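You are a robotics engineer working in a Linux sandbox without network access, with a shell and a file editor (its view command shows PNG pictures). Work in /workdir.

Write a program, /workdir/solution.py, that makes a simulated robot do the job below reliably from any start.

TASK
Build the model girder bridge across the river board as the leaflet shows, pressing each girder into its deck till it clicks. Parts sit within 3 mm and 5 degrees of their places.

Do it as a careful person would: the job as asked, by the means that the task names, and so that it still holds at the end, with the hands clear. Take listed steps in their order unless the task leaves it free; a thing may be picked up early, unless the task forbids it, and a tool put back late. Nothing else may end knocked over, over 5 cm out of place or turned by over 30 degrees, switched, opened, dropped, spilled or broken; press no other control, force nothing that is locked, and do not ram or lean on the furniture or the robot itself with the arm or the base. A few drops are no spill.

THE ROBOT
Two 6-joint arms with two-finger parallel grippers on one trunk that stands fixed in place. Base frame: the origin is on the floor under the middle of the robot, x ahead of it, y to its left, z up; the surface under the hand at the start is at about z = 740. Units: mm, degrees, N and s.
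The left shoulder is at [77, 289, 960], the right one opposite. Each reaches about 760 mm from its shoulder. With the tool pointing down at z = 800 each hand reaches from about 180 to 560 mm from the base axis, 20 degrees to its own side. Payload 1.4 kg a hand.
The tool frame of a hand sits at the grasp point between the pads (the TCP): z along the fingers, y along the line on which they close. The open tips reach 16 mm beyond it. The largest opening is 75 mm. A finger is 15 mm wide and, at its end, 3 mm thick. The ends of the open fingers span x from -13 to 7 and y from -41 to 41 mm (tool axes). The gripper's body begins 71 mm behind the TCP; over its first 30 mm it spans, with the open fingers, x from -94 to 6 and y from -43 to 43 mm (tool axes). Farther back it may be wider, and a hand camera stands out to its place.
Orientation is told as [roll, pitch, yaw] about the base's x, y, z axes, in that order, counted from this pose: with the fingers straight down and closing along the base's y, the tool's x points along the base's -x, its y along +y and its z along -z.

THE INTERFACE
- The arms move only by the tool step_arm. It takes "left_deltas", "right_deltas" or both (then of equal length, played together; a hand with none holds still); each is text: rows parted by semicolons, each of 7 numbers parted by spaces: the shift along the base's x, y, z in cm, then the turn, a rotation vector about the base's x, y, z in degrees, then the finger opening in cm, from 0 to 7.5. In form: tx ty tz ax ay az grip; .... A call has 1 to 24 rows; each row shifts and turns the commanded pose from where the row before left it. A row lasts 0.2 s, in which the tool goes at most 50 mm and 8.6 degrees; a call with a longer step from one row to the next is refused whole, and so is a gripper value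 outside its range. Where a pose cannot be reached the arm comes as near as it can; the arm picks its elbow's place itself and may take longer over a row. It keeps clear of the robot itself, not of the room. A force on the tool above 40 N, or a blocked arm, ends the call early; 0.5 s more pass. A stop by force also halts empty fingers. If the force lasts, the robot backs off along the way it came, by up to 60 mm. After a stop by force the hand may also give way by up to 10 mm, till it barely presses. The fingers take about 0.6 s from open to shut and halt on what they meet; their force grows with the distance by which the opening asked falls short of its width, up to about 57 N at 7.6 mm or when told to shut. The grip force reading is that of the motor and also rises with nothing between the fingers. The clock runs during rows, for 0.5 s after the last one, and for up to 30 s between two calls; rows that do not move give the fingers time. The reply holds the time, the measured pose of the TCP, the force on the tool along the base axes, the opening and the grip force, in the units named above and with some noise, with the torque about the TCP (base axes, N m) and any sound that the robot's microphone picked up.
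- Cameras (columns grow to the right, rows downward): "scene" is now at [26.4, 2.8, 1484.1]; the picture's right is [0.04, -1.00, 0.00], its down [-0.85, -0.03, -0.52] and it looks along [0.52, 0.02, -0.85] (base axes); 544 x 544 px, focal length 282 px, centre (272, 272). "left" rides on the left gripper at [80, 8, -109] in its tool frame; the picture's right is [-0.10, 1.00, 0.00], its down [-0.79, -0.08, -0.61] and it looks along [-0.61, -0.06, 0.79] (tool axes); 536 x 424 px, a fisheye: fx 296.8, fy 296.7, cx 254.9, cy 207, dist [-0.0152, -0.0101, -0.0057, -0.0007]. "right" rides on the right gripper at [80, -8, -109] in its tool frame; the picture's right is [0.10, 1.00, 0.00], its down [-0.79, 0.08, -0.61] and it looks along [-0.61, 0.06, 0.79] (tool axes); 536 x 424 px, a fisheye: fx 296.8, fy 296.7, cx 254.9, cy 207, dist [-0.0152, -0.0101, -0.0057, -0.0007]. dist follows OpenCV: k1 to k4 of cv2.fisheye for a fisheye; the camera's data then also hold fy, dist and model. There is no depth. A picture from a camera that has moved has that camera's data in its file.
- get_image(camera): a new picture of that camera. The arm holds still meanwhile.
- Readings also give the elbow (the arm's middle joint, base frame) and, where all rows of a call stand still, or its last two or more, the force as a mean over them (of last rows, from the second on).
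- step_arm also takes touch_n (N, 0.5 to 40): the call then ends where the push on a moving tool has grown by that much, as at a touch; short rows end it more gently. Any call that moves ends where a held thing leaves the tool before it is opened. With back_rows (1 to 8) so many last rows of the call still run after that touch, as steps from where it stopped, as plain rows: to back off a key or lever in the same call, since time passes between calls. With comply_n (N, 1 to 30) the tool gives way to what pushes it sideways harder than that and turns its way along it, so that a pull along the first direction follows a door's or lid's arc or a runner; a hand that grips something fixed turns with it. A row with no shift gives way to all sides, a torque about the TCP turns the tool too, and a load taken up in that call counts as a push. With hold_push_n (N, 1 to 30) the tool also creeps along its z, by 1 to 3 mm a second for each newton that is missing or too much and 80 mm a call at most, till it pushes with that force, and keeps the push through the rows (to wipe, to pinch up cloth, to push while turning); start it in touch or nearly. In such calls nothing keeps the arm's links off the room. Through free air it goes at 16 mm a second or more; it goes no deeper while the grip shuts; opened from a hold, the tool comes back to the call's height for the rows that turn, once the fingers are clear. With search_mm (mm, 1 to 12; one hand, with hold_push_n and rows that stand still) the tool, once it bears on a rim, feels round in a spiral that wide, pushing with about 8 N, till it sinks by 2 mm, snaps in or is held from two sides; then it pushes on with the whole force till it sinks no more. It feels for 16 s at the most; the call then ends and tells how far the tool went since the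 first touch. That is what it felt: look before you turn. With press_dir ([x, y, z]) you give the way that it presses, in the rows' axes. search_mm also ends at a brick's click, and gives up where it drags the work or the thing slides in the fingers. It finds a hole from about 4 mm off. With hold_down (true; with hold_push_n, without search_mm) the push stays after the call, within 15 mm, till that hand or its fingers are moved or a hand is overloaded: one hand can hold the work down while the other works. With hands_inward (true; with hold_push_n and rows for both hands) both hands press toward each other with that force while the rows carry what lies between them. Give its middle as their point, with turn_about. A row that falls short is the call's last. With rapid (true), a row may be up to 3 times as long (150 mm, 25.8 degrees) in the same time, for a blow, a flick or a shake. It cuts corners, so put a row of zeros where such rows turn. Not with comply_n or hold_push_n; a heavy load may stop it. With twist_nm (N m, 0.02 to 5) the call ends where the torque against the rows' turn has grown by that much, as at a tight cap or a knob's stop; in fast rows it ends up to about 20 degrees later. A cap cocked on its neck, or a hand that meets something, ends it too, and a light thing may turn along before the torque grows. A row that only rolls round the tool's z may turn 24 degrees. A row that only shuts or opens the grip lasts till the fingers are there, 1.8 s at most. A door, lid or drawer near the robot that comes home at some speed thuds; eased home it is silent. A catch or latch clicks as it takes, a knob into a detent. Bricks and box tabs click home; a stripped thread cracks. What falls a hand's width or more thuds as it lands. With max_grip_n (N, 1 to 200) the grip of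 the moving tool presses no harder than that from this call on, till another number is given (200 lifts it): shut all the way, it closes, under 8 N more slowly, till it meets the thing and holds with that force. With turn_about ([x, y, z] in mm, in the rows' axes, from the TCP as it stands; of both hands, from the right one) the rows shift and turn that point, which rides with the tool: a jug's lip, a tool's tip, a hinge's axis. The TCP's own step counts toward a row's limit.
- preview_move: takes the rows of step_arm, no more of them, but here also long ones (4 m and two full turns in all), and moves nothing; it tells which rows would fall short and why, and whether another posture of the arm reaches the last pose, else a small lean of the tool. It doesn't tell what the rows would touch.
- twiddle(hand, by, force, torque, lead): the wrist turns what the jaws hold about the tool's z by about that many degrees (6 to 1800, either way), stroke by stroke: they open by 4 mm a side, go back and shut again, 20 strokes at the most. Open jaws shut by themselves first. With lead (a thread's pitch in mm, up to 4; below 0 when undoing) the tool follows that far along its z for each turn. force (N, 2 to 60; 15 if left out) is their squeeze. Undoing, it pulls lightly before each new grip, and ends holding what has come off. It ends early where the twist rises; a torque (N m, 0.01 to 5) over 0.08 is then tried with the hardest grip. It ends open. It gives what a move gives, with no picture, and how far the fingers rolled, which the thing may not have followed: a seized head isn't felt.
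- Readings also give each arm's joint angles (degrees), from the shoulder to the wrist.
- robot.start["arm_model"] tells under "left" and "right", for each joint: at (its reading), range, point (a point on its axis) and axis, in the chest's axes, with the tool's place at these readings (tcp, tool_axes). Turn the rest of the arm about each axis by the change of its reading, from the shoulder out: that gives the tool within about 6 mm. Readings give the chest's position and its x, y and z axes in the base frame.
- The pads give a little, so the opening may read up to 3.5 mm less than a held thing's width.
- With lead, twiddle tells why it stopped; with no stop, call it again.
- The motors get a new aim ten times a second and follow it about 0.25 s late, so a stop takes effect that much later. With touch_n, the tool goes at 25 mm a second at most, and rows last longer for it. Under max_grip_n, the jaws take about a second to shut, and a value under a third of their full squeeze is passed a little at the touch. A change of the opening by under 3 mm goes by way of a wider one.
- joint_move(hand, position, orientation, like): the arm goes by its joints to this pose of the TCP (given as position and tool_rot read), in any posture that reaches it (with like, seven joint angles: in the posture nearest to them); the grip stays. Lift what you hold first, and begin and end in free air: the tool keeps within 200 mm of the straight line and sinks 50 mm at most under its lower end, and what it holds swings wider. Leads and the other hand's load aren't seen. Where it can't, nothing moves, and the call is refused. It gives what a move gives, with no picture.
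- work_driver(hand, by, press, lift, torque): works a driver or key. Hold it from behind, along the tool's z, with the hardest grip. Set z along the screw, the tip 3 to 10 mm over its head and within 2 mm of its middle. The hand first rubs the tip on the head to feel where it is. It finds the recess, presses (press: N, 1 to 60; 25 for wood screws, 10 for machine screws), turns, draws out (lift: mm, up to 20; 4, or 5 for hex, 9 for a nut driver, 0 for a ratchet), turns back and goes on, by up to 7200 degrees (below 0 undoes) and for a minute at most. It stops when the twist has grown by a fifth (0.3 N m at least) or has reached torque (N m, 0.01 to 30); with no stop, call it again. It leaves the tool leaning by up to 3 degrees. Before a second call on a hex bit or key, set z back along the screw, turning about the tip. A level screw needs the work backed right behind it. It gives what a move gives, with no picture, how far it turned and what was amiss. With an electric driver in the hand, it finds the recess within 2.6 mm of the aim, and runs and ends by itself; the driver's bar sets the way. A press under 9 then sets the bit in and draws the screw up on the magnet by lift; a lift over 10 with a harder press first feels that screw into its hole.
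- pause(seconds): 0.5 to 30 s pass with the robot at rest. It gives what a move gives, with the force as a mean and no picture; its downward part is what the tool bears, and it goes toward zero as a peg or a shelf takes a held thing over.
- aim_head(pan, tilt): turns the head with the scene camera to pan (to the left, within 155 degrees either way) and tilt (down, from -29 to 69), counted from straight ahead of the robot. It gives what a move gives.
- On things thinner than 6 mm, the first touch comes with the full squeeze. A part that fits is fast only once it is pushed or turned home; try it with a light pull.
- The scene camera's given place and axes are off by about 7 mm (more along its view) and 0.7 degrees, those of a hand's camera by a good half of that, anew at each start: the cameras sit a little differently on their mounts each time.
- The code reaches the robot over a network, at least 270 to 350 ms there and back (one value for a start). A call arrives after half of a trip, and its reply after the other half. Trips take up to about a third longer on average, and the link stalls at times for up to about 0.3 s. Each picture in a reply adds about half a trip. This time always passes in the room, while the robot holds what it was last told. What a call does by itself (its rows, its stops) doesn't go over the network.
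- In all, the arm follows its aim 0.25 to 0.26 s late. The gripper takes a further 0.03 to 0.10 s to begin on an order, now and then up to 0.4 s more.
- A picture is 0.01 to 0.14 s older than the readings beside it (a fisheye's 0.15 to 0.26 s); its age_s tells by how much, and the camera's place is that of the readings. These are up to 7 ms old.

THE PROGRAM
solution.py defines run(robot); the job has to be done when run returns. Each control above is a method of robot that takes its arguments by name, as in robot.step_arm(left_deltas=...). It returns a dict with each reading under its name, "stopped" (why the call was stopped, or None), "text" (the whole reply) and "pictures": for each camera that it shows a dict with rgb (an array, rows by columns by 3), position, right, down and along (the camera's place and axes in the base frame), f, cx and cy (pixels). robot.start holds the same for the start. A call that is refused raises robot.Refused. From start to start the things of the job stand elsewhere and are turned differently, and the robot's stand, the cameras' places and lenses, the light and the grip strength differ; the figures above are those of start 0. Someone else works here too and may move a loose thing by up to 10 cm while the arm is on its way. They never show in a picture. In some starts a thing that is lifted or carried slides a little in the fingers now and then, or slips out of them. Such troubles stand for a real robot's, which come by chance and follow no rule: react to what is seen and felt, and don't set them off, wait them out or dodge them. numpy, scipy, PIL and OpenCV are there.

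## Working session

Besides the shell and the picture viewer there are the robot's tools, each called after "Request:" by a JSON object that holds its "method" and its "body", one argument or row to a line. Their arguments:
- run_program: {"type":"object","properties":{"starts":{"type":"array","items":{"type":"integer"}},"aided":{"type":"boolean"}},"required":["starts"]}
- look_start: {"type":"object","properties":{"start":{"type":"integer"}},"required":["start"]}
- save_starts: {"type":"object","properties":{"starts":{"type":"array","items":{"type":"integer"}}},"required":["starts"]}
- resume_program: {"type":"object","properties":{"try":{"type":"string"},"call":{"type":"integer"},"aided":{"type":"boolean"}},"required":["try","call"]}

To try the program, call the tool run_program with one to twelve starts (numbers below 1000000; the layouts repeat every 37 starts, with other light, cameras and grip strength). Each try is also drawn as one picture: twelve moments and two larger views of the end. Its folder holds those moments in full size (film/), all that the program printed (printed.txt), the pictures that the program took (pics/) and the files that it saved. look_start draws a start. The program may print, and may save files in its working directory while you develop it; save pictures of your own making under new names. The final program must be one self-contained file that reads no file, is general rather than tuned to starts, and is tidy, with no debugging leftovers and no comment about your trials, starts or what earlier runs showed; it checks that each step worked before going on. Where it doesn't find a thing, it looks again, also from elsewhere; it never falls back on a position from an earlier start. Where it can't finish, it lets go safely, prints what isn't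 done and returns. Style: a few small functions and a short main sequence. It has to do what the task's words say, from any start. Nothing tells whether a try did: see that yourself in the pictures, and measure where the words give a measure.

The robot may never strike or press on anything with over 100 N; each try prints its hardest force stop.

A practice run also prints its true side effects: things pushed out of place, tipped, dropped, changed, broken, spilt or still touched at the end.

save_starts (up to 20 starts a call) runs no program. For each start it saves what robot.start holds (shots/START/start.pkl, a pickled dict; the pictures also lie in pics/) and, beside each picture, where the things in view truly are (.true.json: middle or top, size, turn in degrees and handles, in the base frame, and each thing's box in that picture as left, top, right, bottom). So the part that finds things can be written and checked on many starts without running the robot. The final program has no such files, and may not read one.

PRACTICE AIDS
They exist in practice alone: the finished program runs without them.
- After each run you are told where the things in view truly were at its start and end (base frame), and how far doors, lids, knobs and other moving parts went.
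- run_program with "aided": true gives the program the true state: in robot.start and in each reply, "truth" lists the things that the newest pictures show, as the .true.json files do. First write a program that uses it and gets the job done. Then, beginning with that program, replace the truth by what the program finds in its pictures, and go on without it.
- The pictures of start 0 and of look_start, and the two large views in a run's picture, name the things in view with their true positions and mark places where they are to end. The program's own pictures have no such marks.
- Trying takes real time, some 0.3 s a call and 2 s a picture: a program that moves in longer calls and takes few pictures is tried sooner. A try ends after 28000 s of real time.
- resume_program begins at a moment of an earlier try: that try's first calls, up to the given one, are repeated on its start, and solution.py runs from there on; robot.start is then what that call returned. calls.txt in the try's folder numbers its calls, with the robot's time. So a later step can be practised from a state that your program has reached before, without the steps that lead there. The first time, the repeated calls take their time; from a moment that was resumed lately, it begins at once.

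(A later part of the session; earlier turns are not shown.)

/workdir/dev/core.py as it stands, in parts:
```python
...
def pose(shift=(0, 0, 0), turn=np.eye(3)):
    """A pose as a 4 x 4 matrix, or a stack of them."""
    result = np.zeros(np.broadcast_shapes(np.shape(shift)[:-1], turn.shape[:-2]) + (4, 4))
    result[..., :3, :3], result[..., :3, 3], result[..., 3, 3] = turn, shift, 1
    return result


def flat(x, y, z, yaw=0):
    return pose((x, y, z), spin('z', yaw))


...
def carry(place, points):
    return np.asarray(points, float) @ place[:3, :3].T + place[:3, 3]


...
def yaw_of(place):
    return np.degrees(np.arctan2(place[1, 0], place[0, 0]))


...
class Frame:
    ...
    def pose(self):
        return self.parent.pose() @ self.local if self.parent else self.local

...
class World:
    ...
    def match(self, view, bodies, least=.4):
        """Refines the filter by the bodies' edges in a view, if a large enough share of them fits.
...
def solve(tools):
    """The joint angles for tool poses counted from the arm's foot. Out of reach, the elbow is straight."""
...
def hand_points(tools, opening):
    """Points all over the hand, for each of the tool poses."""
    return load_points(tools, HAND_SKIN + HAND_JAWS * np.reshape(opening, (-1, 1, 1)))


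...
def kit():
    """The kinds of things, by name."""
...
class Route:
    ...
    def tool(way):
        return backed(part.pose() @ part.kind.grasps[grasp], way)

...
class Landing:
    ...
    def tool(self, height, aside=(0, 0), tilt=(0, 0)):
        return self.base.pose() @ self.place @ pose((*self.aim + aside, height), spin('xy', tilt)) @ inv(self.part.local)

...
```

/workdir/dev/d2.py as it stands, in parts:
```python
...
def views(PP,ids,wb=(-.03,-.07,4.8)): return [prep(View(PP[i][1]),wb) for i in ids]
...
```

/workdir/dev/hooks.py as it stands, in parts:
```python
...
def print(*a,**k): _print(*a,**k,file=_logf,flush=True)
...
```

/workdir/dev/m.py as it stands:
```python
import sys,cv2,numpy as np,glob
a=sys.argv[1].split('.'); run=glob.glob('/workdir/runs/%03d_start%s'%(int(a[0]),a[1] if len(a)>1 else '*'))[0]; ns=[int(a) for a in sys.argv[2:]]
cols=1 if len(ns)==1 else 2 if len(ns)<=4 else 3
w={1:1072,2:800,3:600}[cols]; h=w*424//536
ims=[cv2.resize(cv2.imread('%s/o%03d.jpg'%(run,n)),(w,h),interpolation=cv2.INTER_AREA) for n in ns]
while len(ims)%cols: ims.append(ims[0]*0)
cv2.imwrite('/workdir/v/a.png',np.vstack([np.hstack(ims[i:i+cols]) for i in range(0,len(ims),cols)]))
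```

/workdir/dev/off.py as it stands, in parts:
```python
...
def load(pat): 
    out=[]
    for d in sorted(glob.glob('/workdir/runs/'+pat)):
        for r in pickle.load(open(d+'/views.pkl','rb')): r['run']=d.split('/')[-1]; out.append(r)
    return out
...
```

View /workdir/v/b.png

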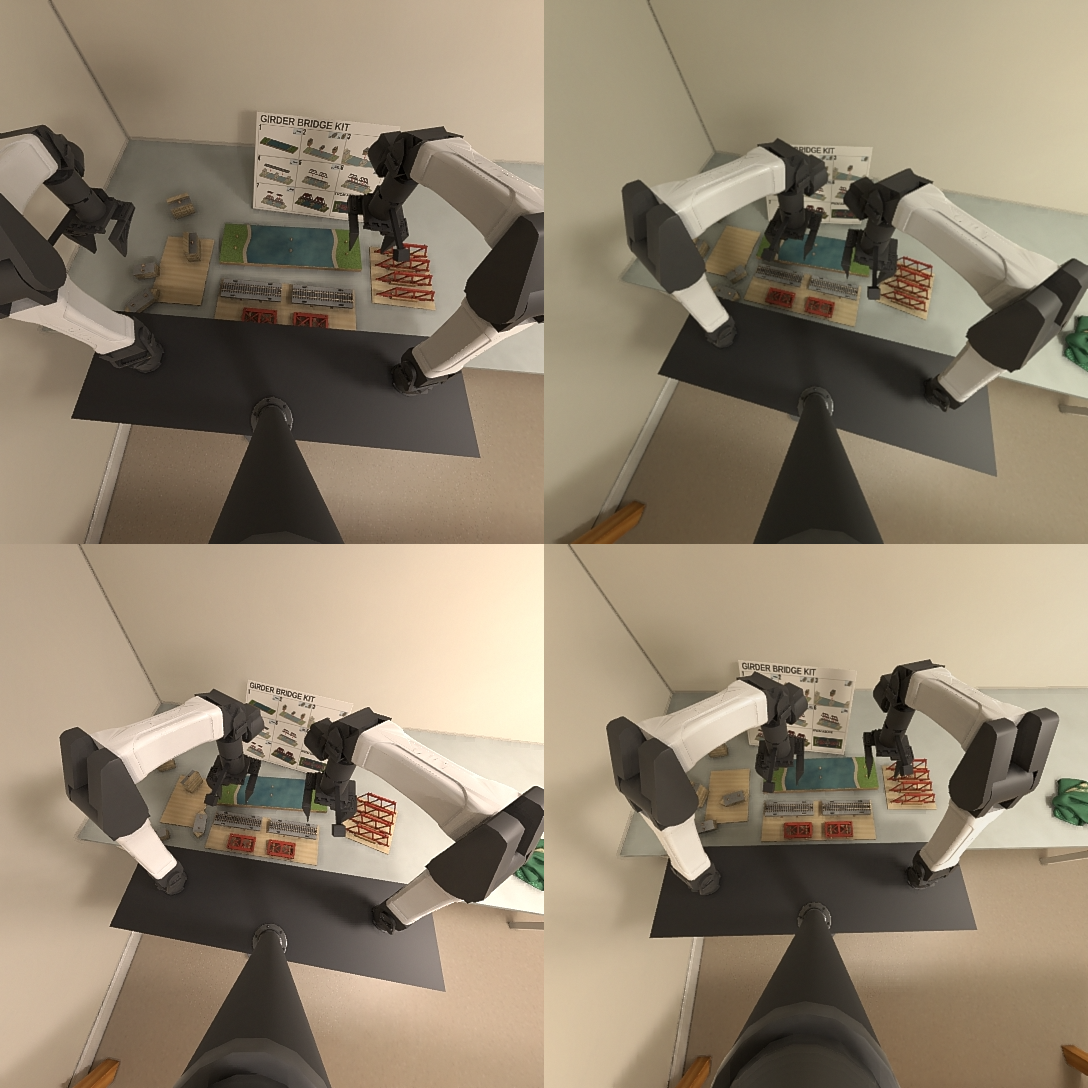

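View /workdir/v/a.png

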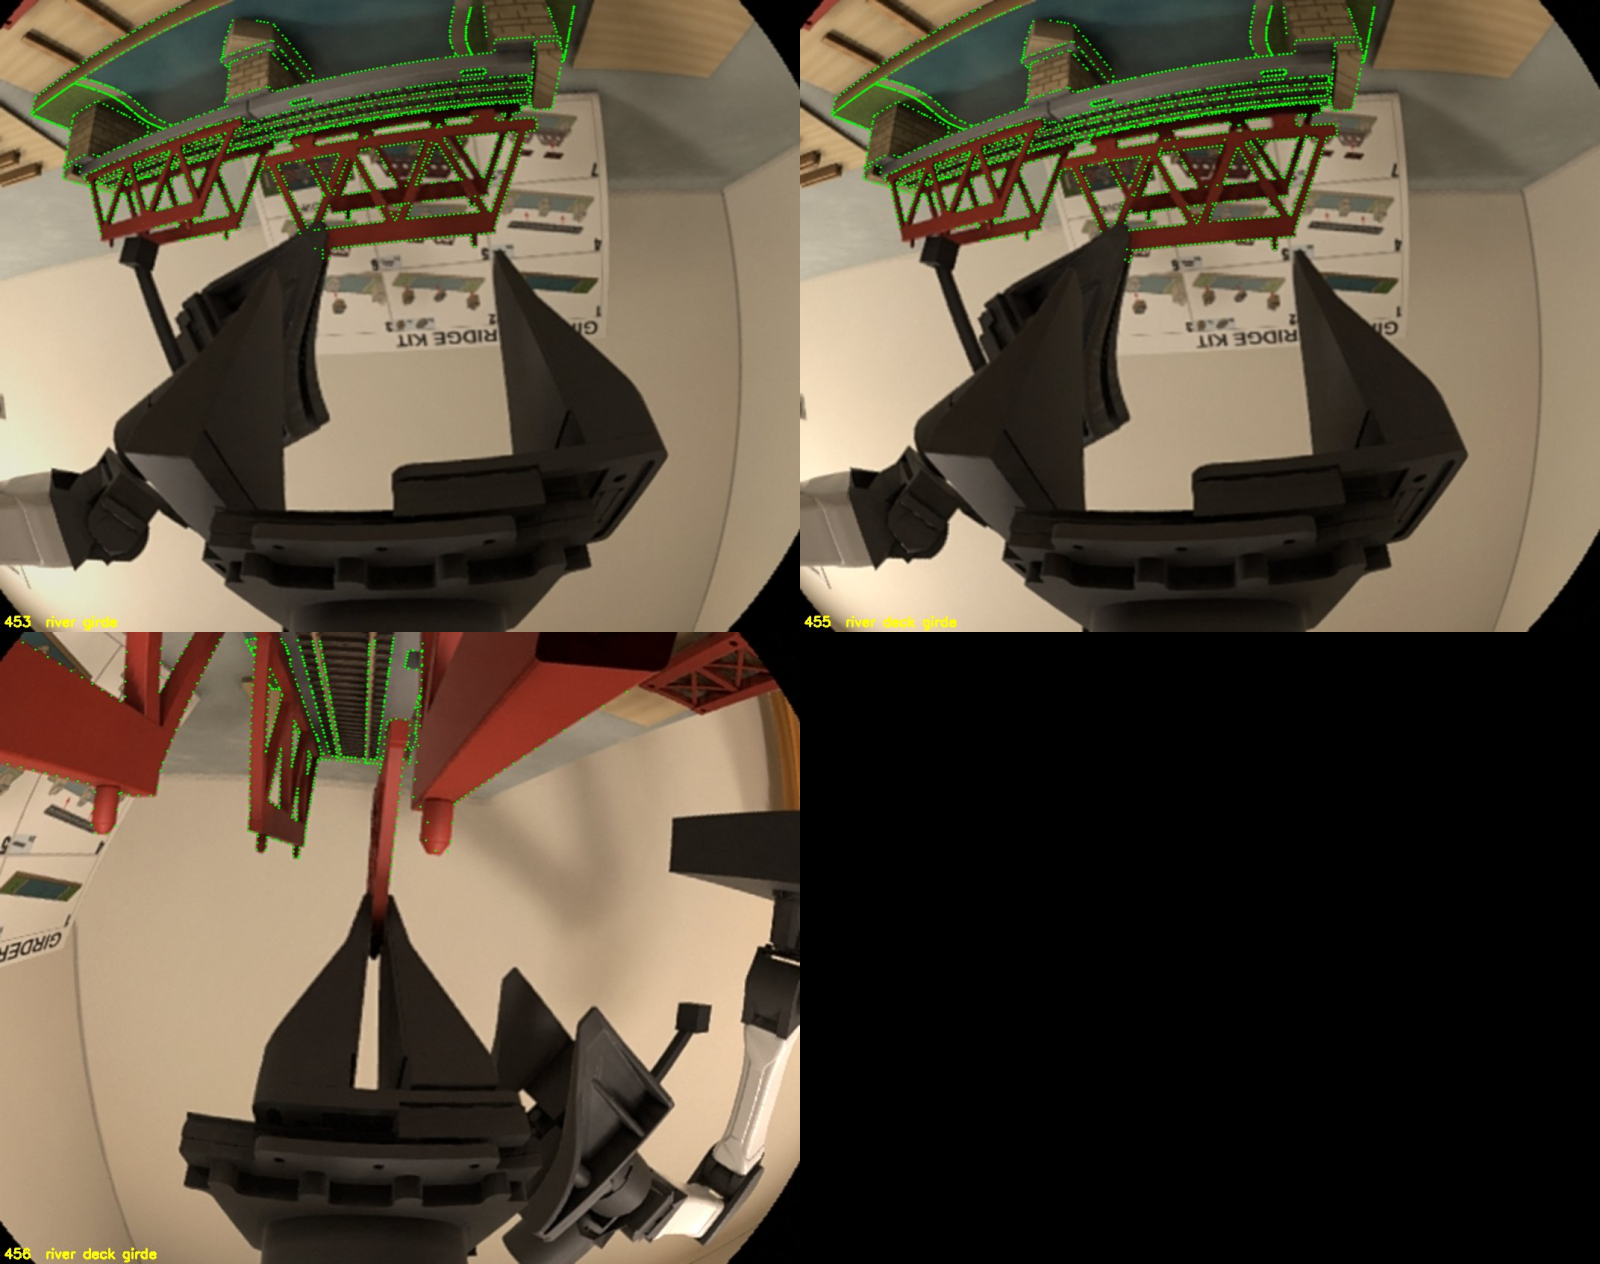

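View /workdir/runs/023_start26/film.png

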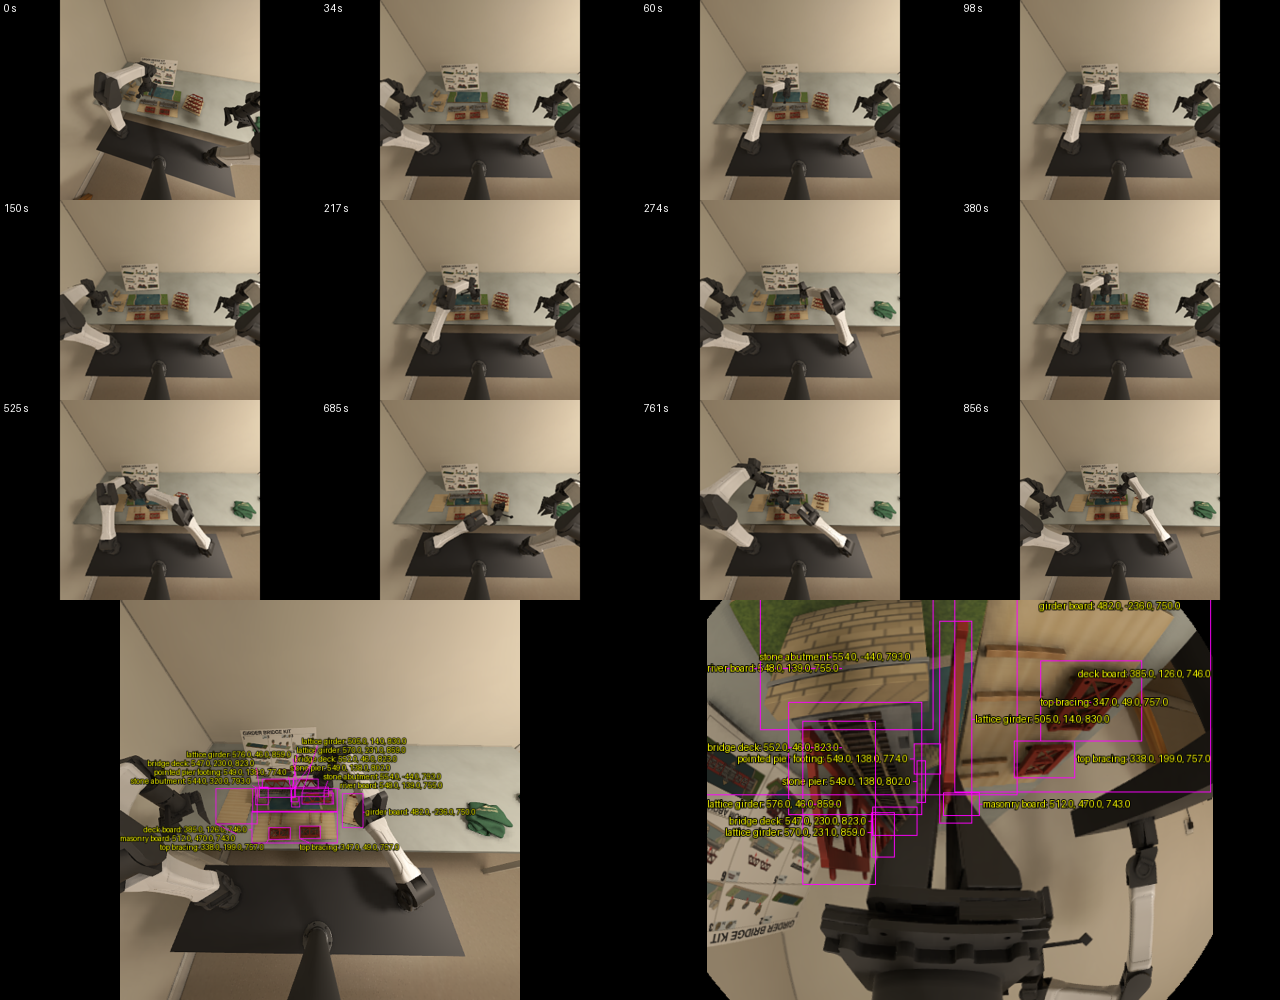

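```bash
cd /workdir && grep -h 'swing' runs/02[0-3]*/log.txt | grep -o 'q \[.*\]' | tr -d 'q[]' | awk '{print $3}' | sort -n | head -40 | tr '\n' ' '; echo; grep -h 'swing' runs/02[0-3]*/log.txt | grep 'q \[[-0-9]* [-0-9]* -[3-7][0-9] ' | cut -c1-160 | head -30; python dev/m.py 23.26 223 226 232 && cp v/a.png v/b.png && python dev/m.py 23.4 411 413 427 433; cat dev/tr.py
```

```text
-74 -71 -69 -69 -62 -61 -60 -59 -57 -57 -56 -55 -55 -54 -54 -54 -54 -53 -52 -50 -48 -47 -47 -45 -45 -45 -44 -44 -44 -43 -43 -43 -43 -43 -43 -43 -42 -42 -42 -42 
  swing right 5 at [484.5 -58.5 932.9] miss [0.2 0.6 -1.4 0 -0.1 -0.3] q [30 42 -32 61 0 1]
  swing right 7 at [524.2 -93.8 883.3] miss [-0.3 -2.1 0.6 -0.2 0 -0.6] q [27 49 -35 61 -17 51]
  swing left 73 at [603 511.8 861.7] miss [-0.2 -0.3 -1.3 -0.1 0.3 -0.3] q [20 58 -42 44 2 0]
  swing right 145 at [545.4 -140.8 915.4] miss [0.1 -1.6 -0.9 0 0.3 -0.3] q [20 44 -32 55 -2 0]
  swing left 179 at [548.9 23.9 816.2] miss [-1.7 -1.9 -2.9 0.4 0.5 -1] q [-33 58 -32 39 17 -28]
  swing left 242 at [545.6 115.6 916.1] miss [1.8 -0.3 -0.2 -0.1 -0.6 0] q [-22 52 -45 64 1 -1]
  swing left 293 at [545.6 115.6 916.1] miss [0.3 -1.3 -1.2 0 -0.2 0] q [-22 52 -45 64 1 0]
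  swing right 304 at [545.4 -140.8 915.4] miss [-1.2 0.4 0.3 -0.2 0.3 0.3] q [19 44 -31 54 -2 0]
  swing right 361 at [545.4 -140.8 915.4] miss [1.7 0 -1.9 0.1 -0.4 -0.2] q [19 44 -32 56 -2 0]
  swing right 426 at [545.4 -140.8 915.4] miss [1 1.4 -2.6 -0.1 0.1 0] q [19 43 -31 55 -2 0]
  swing right 666 at [545.4 -140.8 915.4] miss [1.1 -0.4 -0.3 0.1 -0.1 -0.1] q [20 43 -31 54 -2 0]
  swing left 669 at [545.6 115.6 916.1] miss [0.1 -0.6 -0.9 0.1 -0.2 0.1] q [-22 51 -45 64 1 0]
  swing right 733 at [545.4 -140.8 915.4] miss [1.6 0.3 -1.1 0.2 0 0] q [20 43 -30 54 -2 1]
  swing left 736 at [545.6 115.6 916.1] miss [1.6 -0.7 -0.9 -0.1 -0.3 0] q [-22 51 -44 64 1 0]
  swing right 802 at [545.4 -140.8 915.4] miss [1.3 0.2 0 0.2 -0.1 -0.2] q [20 43 -30 54 -2 0]
  swing left 805 at [545.6 115.6 916.1] miss [1.5 -1.3 0.3 0 -0.1 0.1] q [-22 51 -43 63 1 0]
  swing left 186 at [450.9 -32.3 815.9] miss [-0.9 -2.1 -2.6 0.1 0.3 -0.2] q [-39 60 -39 59 5 -42]
  swing left 143 at [496.2 -3.2 815.3] miss [-0.5 0.8 -3.6 0 0.2 0.7] q [-36 62 -42 53 10 -36]
  swing left 157 at [572.2 333.4 818.8] miss [-1.3 -0.7 -4.9 -0.2 0.8 -0.3] q [1 59 -37 55 17 -49]
  swing left 172 at [494.7 -2.7 843.4] miss [-2.7 -2 -5.5 0.3 0.5 -0.5] q [-36 60 -47 59 11 -36]
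  swing left 196 at [499.8 -72.2 865.3] miss [-2.7 -1 -4 0 0.6 -0.5] q [-32 54 -30 32 -41 43]
  swing left 202 at [499.7 -72.2 865.3] miss [0.7 -0.5 -2.6 -0.1 -0.2 0] q [-33 54 -30 32 -42 43]
  swing right 253 at [525.6 -100.6 988.6] miss [-0.3 0.8 -1.2 0.1 0.3 -0.3] q [5 48 -33 72 48 95]
  swing right 339 at [521.9 81.1 985.5] miss [23 17.7 39 3.4 -5.7 0.6] q [30 64 -69 70 41 -48]
  swing right 5 at [457.4 -0.3 933] miss [-0.2 -1.5 -1.5 -0.2 -0.2 -0.1] q [37 45 -38 63 0 1]
  swing right 7 at [487.4 -32.7 883.3] miss [1 -1.1 0.9 -0.2 -0.2 -0.5] q [34 47 -30 59 -16 50]
  swing left 66 at [532 -95.3 839.3] miss [0.3 -4.4 -1.2 -0.2 -0.2 -0.1] q [-48 62 -39 29 34 -37]
  swing left 164 at [528.9 87.2 845.4] miss [-1.1 -0.9 -2.8 0.3 0.1 0.1] q [-26 52 -31 49 7 -26]
  swing right 244 at [537.4 -26.1 866.9] miss [-1.2 -2.3 -3.4 0.2 0.2 0.6] q [23 54 -37 53 36 -62]
  swing left 280 at [559.1 3.2 984.7] miss [-1.4 -1.6 -3.9 0.1 0.5 -0.4] q [-20 57 -60 58 -55 51]
from tp import *
def desc(k,g,P=np.eye(4)):
    G=P@k.grasps[g]; return 'pad%s z%s x%s'%(carry(k.grasps[g],PAD),G[:3,2],G[:3,0])
for n in map(int,sys.argv[1:]):
    site,th=site_of(n); x0=site.river.local[0,3]; R=site.river.local
    if x0>553:
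        pull=x0-max(535,x0-82); R[0,3]-=pull
        db=[t for t in th if t['name']=='deck board']
        g=(x0-75-(db[0]['centre'][0]+80)) if db else 45
        for p in site.parts['deck']+site.parts['bracing']: p.local[0,3]-=max(0,pull+8-g)
        site.rack.local[0,3]-=pull
    for x,g in zip((-75,-25,25,75),site.parts['girder']): g.attach(site.rack,1,flat(x,0,7)); g.known=True
    used={k:list(v) for k,v in site.parts.items()}; out=''; more=''
    for name,seat in SEATS:
        t=time.time(); ps=used[name]
        if not ps[0].known: out+=' %s?'%name[:3]; continue
        r=Route(site,ps[0],site.river,seat)
        cs=[hold_costs(site,p,p.pose()[None])[:,0]+r.onward if p.known else np.full((2,2),np.inf) for p in ps]; k=int(np.argmin([c.min() for c in cs])); p=ps.pop(k); a,g=np.unravel_index(cs[k].argmin(),cs[k].shape)
        what,place=r.stops[r.options[a,:,g].argmin()]
        out+=' %s %.0f%s%s'%(name[:3],cs[k].min(),'RL'[a],what[0])
        if what=='meeting':
            m=meeting_costs(site,p,place[None])[:,0]; h=hold_costs(site,p,place[None])[:,0]; c=m[1-a]+r.onward[1-a]+p.kind.clash[g]; g2=c.argmin()
            more+='\n    %s pick %.1f | give %s %.1f/%.1f | take %s %.1f/%.1f | onward %.1f'%(name,cs[k].min()-r.onward[a,g],desc(p.kind,g,place),h[a,g],m[a,g],desc(p.kind,g2,place),h[1-a,g2],m[1-a,g2],r.onward[1-a,g2])
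        if name=='bracing': more+='\n    bracing '+desc(p.kind,g)
        p.attach(site.river,0,seat); p.known=True
    print(n,out+more,flush=True)
    k=site.river.kind; c=hold_costs(site,site.river,site.river.pose()[None])[:,0]+k.costs; a,g=np.unravel_index(c.argmin(),c.shape); print('    push',a,c.min().round(1),desc(k,g))
```

View /workdir/v/b.png

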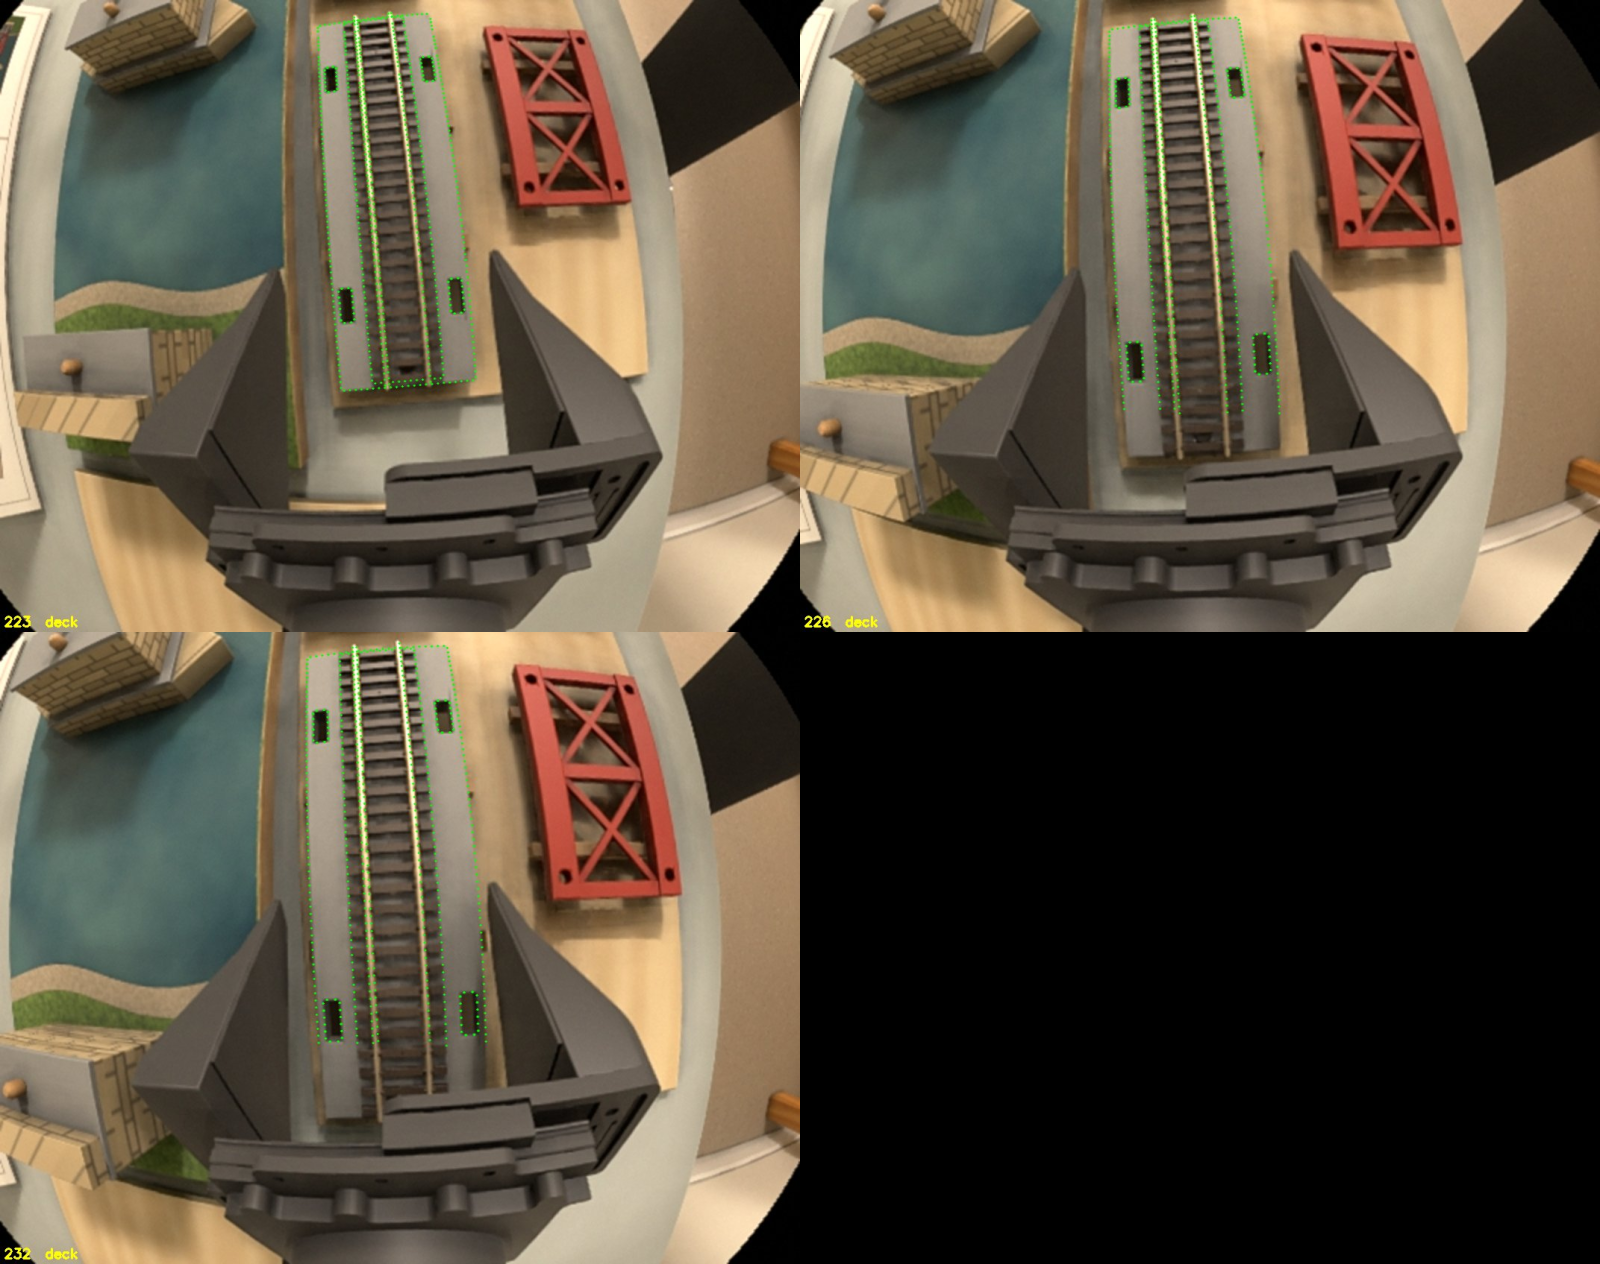

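View /workdir/v/a.png

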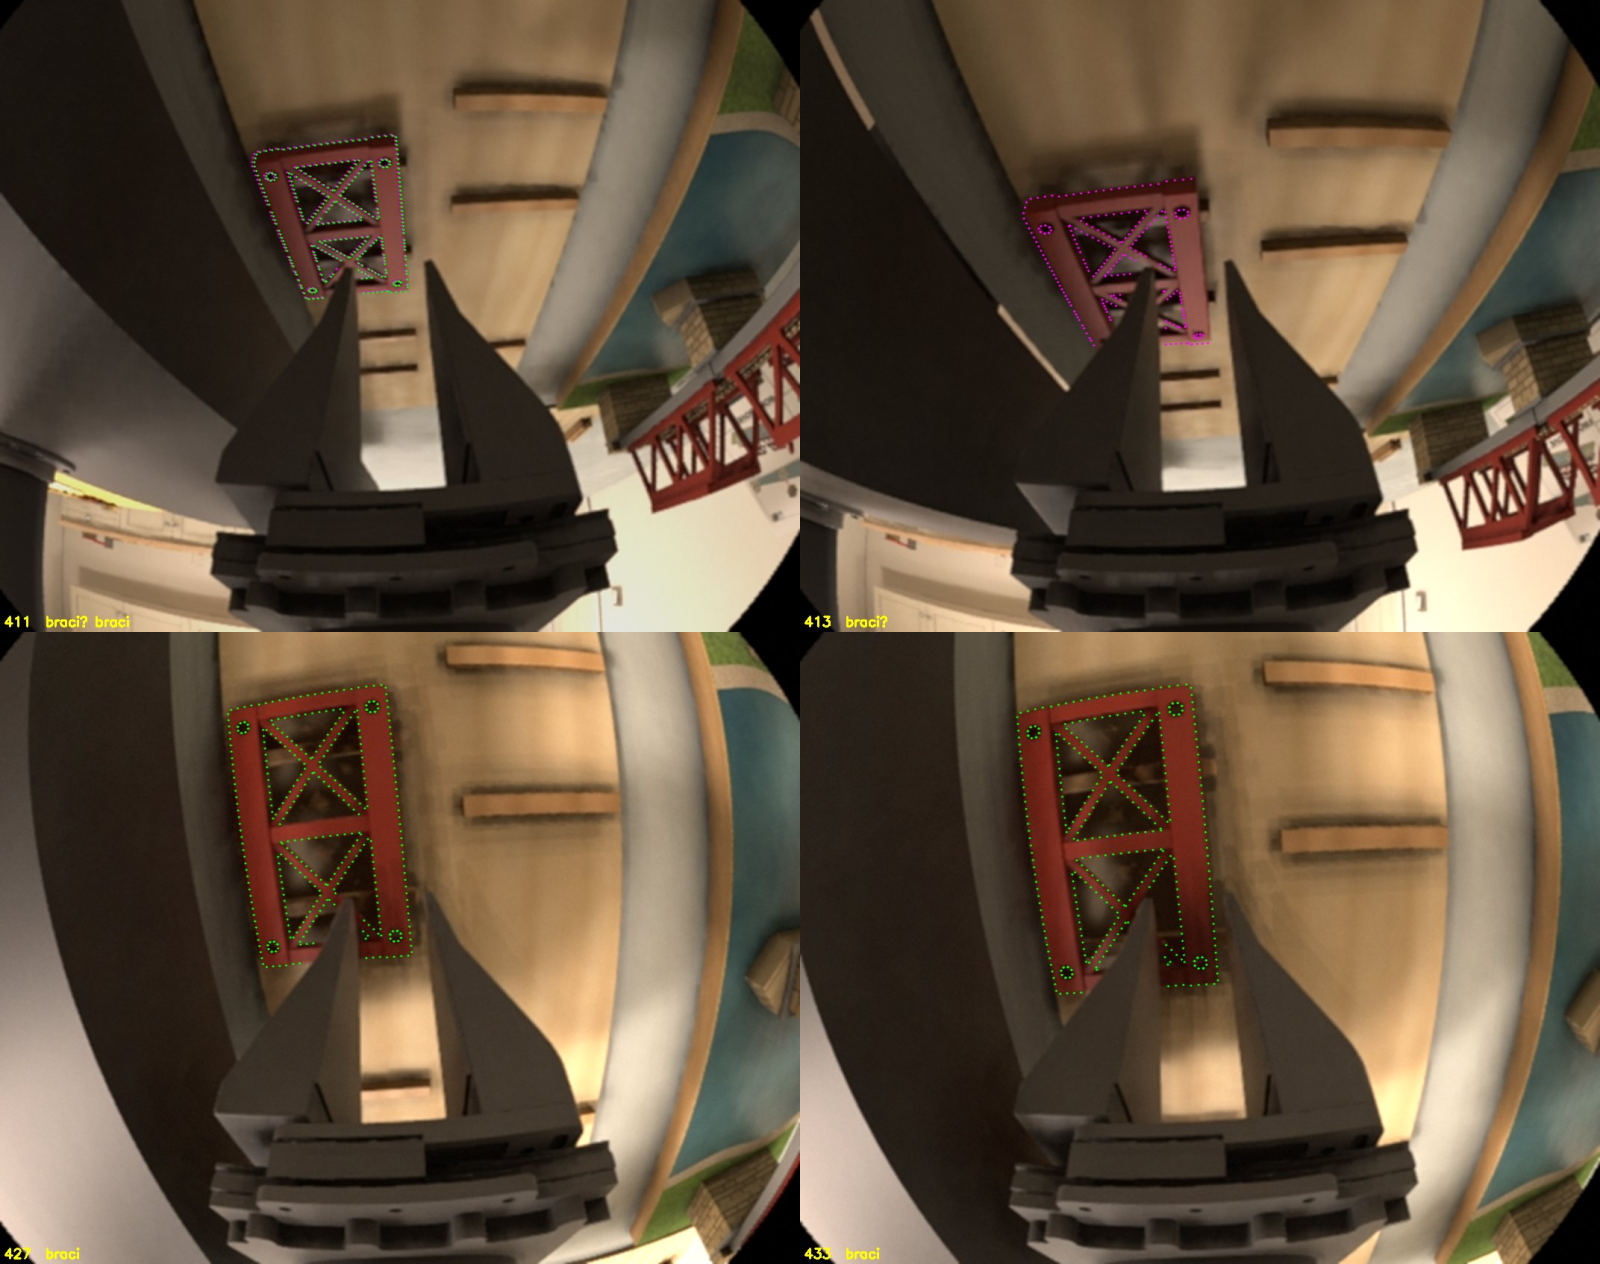

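```bash
cd /workdir/dev && cat tp.py | head -50; cat > t1.py <<'EOF'
from core import *
import pickle
np.set_printoptions(precision=1,suppress=True,linewidth=200)
V={v['no']:v for v in pickle.load(open('../runs/023_start26/views.pkl','rb'))}
for n in (223,226,232):
    v=V[n]; tool=v['place']@inv(v['local'])
    print(n,'tool',tool[:3,3],tool[:3,2],tool[:3,0],v['joints'],v['width'])
    for name,P in v['bodies']:
        if name in('deck','river board','abutment','bracing'): print('   ',name,P[:3,3],round(yaw_of(P),1))
    pts=hand_points(tool[None],v['width'])[0]
    o=np.argsort(pts[:,2])[:40:4]; print(pts[o]); 
    body=pts[carry(inv(tool),pts)[:,2]<-60]; print('body low',body[np.argsort(body[:,2])[:8]])
print([(t['name'],t['centre'],t.get('size'),t['yaw']) for t in V[232]['truth']])
EOF
python t1.py
```

```text
from core import *
import pickle,json,time,sys
np.set_printoptions(precision=1,suppress=True,linewidth=200)
NAMES={'river board':'river board','rack':'girder board','abutment':'stone abutment','footing':'pointed pier footing','pier':'stone pier','deck':'bridge deck','girder':'lattice girder','bracing':'top bracing'}
def truth(s):
    th={}
    for c in ['scene','left','right']:
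        for t in json.load(open(f'/workdir/shots/{s}/pics/000_{c}.true.json'))['things']: th[(t['name'],tuple(t['centre']))]=t
    return list(th.values())
class Fake:
    def __init__(s,n): s.start=pickle.load(open(f'/workdir/shots/{n}/start.pkl','rb'))
import core
KIT=kit(); core.kit=lambda:KIT
def site_of(n):
    site=Site(Fake(n)); th=truth(n)
    for name,parts in site.parts.items():
        for p,t in zip(parts,[t for t in th if t['name']==NAMES[name]]):
            p.local=flat(*t['centre'][:2],max(t['foot_top_z'][0],740),(t['yaw']+180)%180-90); p.known=True
    site.leaflet.local=pose(site.river.pose()[:3,3]); return site,th
SEATS=[('abutment',flat(0,182.6,20)),('abutment',flat(0,-182.6,20,180)),('footing',flat(0,0,20)),('pier',flat(0,0,40)),('deck',flat(0,92.4,76)),('deck',flat(0,-92.4,76)),
 ('girder',flat(23.6,92.4,78)),('girder',flat(23.6,-92.4,78)),('girder',flat(-23.6,92.4,78)),('girder',flat(-23.6,-92.4,78)),('bracing',flat(0,92.4,151)),('bracing',flat(0,-92.4,151))]
if __name__=='__main__':
  for n in range(37):
    site,th=site_of(n); R=site.river.local.copy(); db=[t for t in th if t['name']=='deck board']
    gapv=(R[0,3]-75-230*abs(np.sin(np.radians(yaw_of(R))))*.9-(db[0]['centre'][0]+80)) if db else -1
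    line='%2d river %s yaw %3.0f gap %3.0f |'%(n,R[:2,3].round(),yaw_of(R),gapv)
    for x in (R[0,3],590,570,550):
        if x>R[0,3]: continue
        site.river.local=R.copy(); site.river.local[0,3]=x; out=[]
        for p in sum(site.parts.values(),[]): p.known=p is site.river
        used={k:list(v) for k,v in site.parts.items()}
        for name,seat in SEATS:
            p=used[name].pop(); seats=np.array([seat@flat(0,0,0,t) for t in p.kind.turns])
            c=hold_costs(site,p,site.river.pose()@seats)+np.where(p.kind.firm,0,np.inf)+p.kind.costs
            out.append(c.min()); p.attach(site.river,0,seat); p.known=True
        out=np.array(out); line+=' %d:%s'%(x,'%.0f'%out.max() if out.max()<99 else 'X'+''.join('aAfpdDgGhHbB'[i] for i in np.flatnonzero(out>99)))
    print(line)
223 tool [431.4 293.8 813.2] [ 0.  -0.6 -0.8] [ 0.  -0.8  0.6] [ 20.6  45.8   7.3  52.6 -37.4 -68.9] 72.0
    river board [555.4 138.2 739.6] 0.7
    abutment [557.7 -44.3 759.3] -179.4
    abutment [553.6 321.1 759.9] 0.9
    deck [430.2 237.8 752.3] 2.4
    deck [439.6  21.5 752.2] 2.6
    bracing [346.6 201.8 750.6] 2.2
    bracing [353.3  50.7 750.5] 2.3
[[395.8 286.6 797.1]
 [467.6 293.3 798.1]
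 [394.6 292.2 800.2]
 [467.8 284.2 801.6]
 [468.6 301.3 802.6]
 [381.  411.3 803.3]
 [439.8 413.  804.1]
 [394.9 277.6 804.4]
 [394.1 281.7 804.9]
 [469.5 283.9 805.8]]
body low [[381.  411.3 803.3]
 [392.8 411.7 803.5]
 [416.3 412.3 803.8]
 [439.8 413.  804.1]
 [463.3 413.7 804.4]
 [475.  414.1 804.5]
 [381.3 397.4 814.7]
 [475.3 400.1 815.9]]
226 tool [430.7 271.7 788. ] [ 0.  -0.6 -0.8] [ 0.  -0.8  0.6] [ 17.6  47.4  11.7  44.  -38.6 -73.6] 72.0
    river board [555.4 138.2 739.6] 0.7
    abutment [557.7 -44.3 759.3] -179.4
    abutment [553.5 321.1 759.9] 0.9
    deck [430.1 237.7 752.4] 2.5
    deck [439.6  21.5 752.2] 2.6
    bracing [346.6 201.8 750.6] 2.2
    bracing [353.2  50.7 750.5] 2.3
[[395.2 263.7 772.3]
 [466.8 271.9 772.7]
 [393.9 269.3 775.4]
 [467.3 262.8 776.3]
 [467.7 279.9 777.1]
 [413.1 389.9 778.1]
 [393.1 265.6 778.4]
 [468.9 269.4 778.7]
 [467.5 258.3 780. ]
 [465.6 312.1 780.3]]
body low [[377.9 388.1 777.9]
 [389.7 388.7 778. ]
 [413.1 389.9 778.1]
 [436.6 391.  778.2]
 [460.1 392.2 778.3]
 [471.8 392.8 778.3]
 [378.6 374.2 789.4]
 [472.5 378.9 789.8]]
232 tool [431.8 257.8 774.9] [ 0.  -0.6 -0.8] [ 0.  -0.8  0.6] [ 15.4  49.1  13.3  39.4 -38.4 -76.3] 70.8
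    river board [555.4 138.2 739.6] 0.7
    abutment [557.7 -44.3 759.3] -179.4
    abutment [553.5 321.1 759.9] 0.9
    deck [429.5 232.2 751.9] 1.9
    deck [439.6  21.5 752.2] 2.6
    bracing [346.5 201.8 750.6] 2.2
    bracing [353.2  50.7 750.5] 2.3
[[396.8 249.9 759.2]
 [467.3 258.  759.6]
 [395.5 255.4 762.3]
 [467.7 248.9 763.1]
 [468.1 266.  764. ]
 [396.6 251.9 765.3]
 [394.6 286.2 765.5]
 [472.9 378.9 765.6]
 [467.9 244.4 766.8]
 [469.4 248.6 767.3]]
body low [[379.  374.2 765.2]
 [390.7 374.8 765.3]
 [414.2 376.  765.4]
 [437.7 377.1 765.5]
 [461.2 378.3 765.6]
 [472.9 378.9 765.6]
 [379.6 360.3 776.6]
 [473.5 365.  777. ]]
[('river board', [548.0, 139.0, 755.0], [460.0, 150.0, 30.0], -88.0), ('stone abutment', [554.0, -43.0, 793.0], [40.0, 76.0, 66.0], -88.0), ('stone abutment', [544.0, 321.0, 793.0], [40.0, 76.0, 66.0], 92.0), ('pointed pier footing', [549.0, 139.0, 774.0], [42.0, 116.0, 29.0], -89.0), ('stone pier', [549.0, 138.0, 802.0], [34.0, 68.0, 45.0], -89.0), ('top bracing', [347.0, 49.0, 757.0], [100.0, 58.0, 8.0], -87.0), ('top bracing', [338.0, 199.0, 757.0], [100.0, 58.0, 8.0], -87.0), ('bridge deck', [435.0, 21.0, 760.0], [183.0, 58.0, 15.0], -87.0), ('bridge deck', [422.0, 236.0, 760.0], [183.0, 58.0, 15.0], -87.0), ('lattice girder', [449.0, -217.0, 787.0], [170.0, 5.0, 81.0], -105.0), ('lattice girder', [498.0, -230.0, 787.0], [170.0, 5.0, 81.0], -105.0), ('lattice girder', [546.0, -244.0, 787.0], [170.0, 5.0, 81.0], -105.0), ('lattice girder', [594.0, -257.0, 787.0], [170.0, 5.0, 81.0], -105.0), ('deck board', [385.0, 126.0, 746.0], [420.0, 160.0, 13.0], -87.0), ('masonry board', [512.0, 470.0, 743.0], [160.0, 235.0, 6.0], -90.0), ('bridge leaflet', [795.0, 230.0, 873.0], [420.0, 193.0, 265.0], -84.0)]
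```

```bash
cd /workdir/dev && cat > t2.py <<'EOF'
import pickle,cv2,numpy as np
V={v['no']:v for v in pickle.load(open('../runs/023_start26/views.pkl','rb'))}
out=[]
for n in (226,232):
    im=cv2.imdecode(V[n]['picture']['rgb'],1)[...,::-1]
    out.append(cv2.resize(im[130:330,60:440],None,fx=3.6,fy=3.6,interpolation=cv2.INTER_CUBIC))
cv2.imwrite('../v/a.png',np.clip(np.vstack(out)*1.3,0,255).astype('u1'))
EOF
python t2.py
```

```text
(no output)
```

View /workdir/v/a.png

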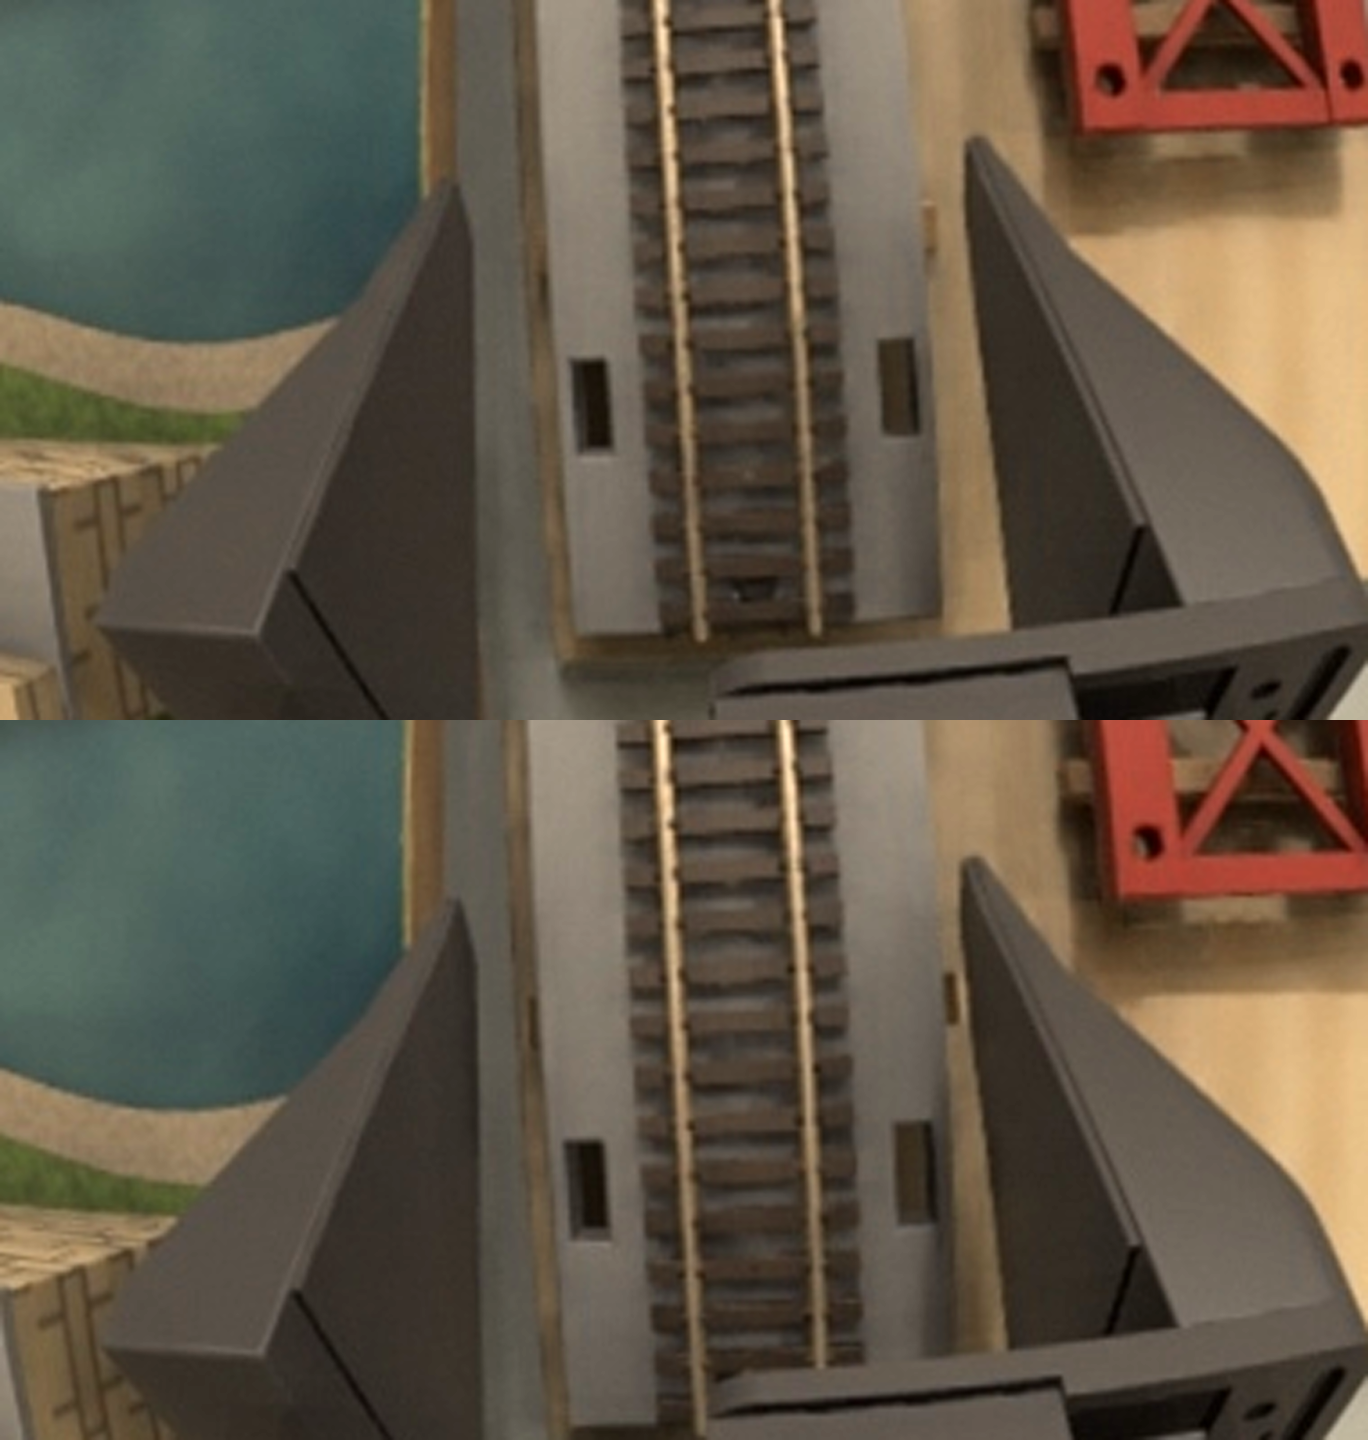

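```bash
cd /workdir/dev && cat > t3.py <<'EOF'
import re,glob,numpy as np
F=[]
for f in glob.glob('../runs/02[1-3]*/log.txt'):
    for l in open(f):
        m=re.match(r'\s+miss (\d+) \[(.*?)\] \[(.*?)\]',l)
        if m:
            a=np.array(m[2].split(),float); b=np.array(m[3].split(),float)
            if a[2]>12: F.append((np.linalg.norm(b),f[8:20],m[1],b))
F.sort(key=lambda x:-x[0]); print(len(F),np.percentile([x[0] for x in F],[50,75,90,95]))
for x in F[:12]: print(x)
from core import *
import pickle
np.set_printoptions(precision=1,suppress=True,linewidth=200)
K=kit()['girder']
for P in (flat(518+7,21,910-40.5,1),flat(526+7,46,818+30,1),flat(526+7,46,818,1),flat(504+7,13,827-40,1)):
  for t in (0,180):
    print(solve(inv(pose((60,-300,960)))@P@flat(0,0,0,t)@K.grasps[94]))
EOF
python t3.py
```

```text
30 [1.80058219 5.88431415 6.45910579 7.84112199]
(np.float64(9.366429415737889), '023_start5/l', '332', array([-9. ,  2.3, -1.2]))
(np.float64(8.863407922464136), '023_start4/l', '304', array([7.6, 4.4, 1.2]))
(np.float64(6.591661399070799), '023_start26/', '373', array([-4. , -4.8,  2.1]))
(np.float64(6.44437739428721), '023_start4/l', '155', array([-5.4,  3.4, -0.9]))
(np.float64(6.367102951892642), '023_start5/l', '323', array([ 6.3, -0.9, -0.2]))
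(np.float64(6.3568860301251275), '023_start4/l', '367', array([5.4, 3.3, 0.6]))
(np.float64(6.329296959378664), '023_start1/l', '226', array([-5.4,  3.3,  0.1]))
(np.float64(5.933801479658719), '023_start26/', '161', array([-5.9,  0.2, -0.6]))
(np.float64(5.735852159879995), '023_start5/l', '273', array([-5.7, -0.5, -0.4]))
(np.float64(5.561474624593733), '023_start5/l', '196', array([4.4, 3.4, 0.1]))
(np.float64(4.1436698710201325), '023_start5/l', '168', array([-4. ,  0.9, -0.6]))
(np.float64(2.6570660511172846), '023_start4/l', '243', array([-2.4,  0.3,  1.1]))
[ 24.9  61.7 -66.8  76.3  36.  -59.9]
[ 42.5  72.6 -76.2 122.7 -28.8 139.1]
[ 27.   69.2 -76.2  76.8  35.3 -57.5]
[ 43.7  74.9 -76.2 120.9 -28.2 140.3]
[ 27.   64.7 -60.6  65.7  35.3 -57.5]
[ 43.7  77.4 -76.2 118.5 -28.2 140.3]
[ 24.8  51.3 -28.3  48.3  36.  -60.1]
[ 42.9  79.3 -76.2 116.2 -28.6 139.5]
```

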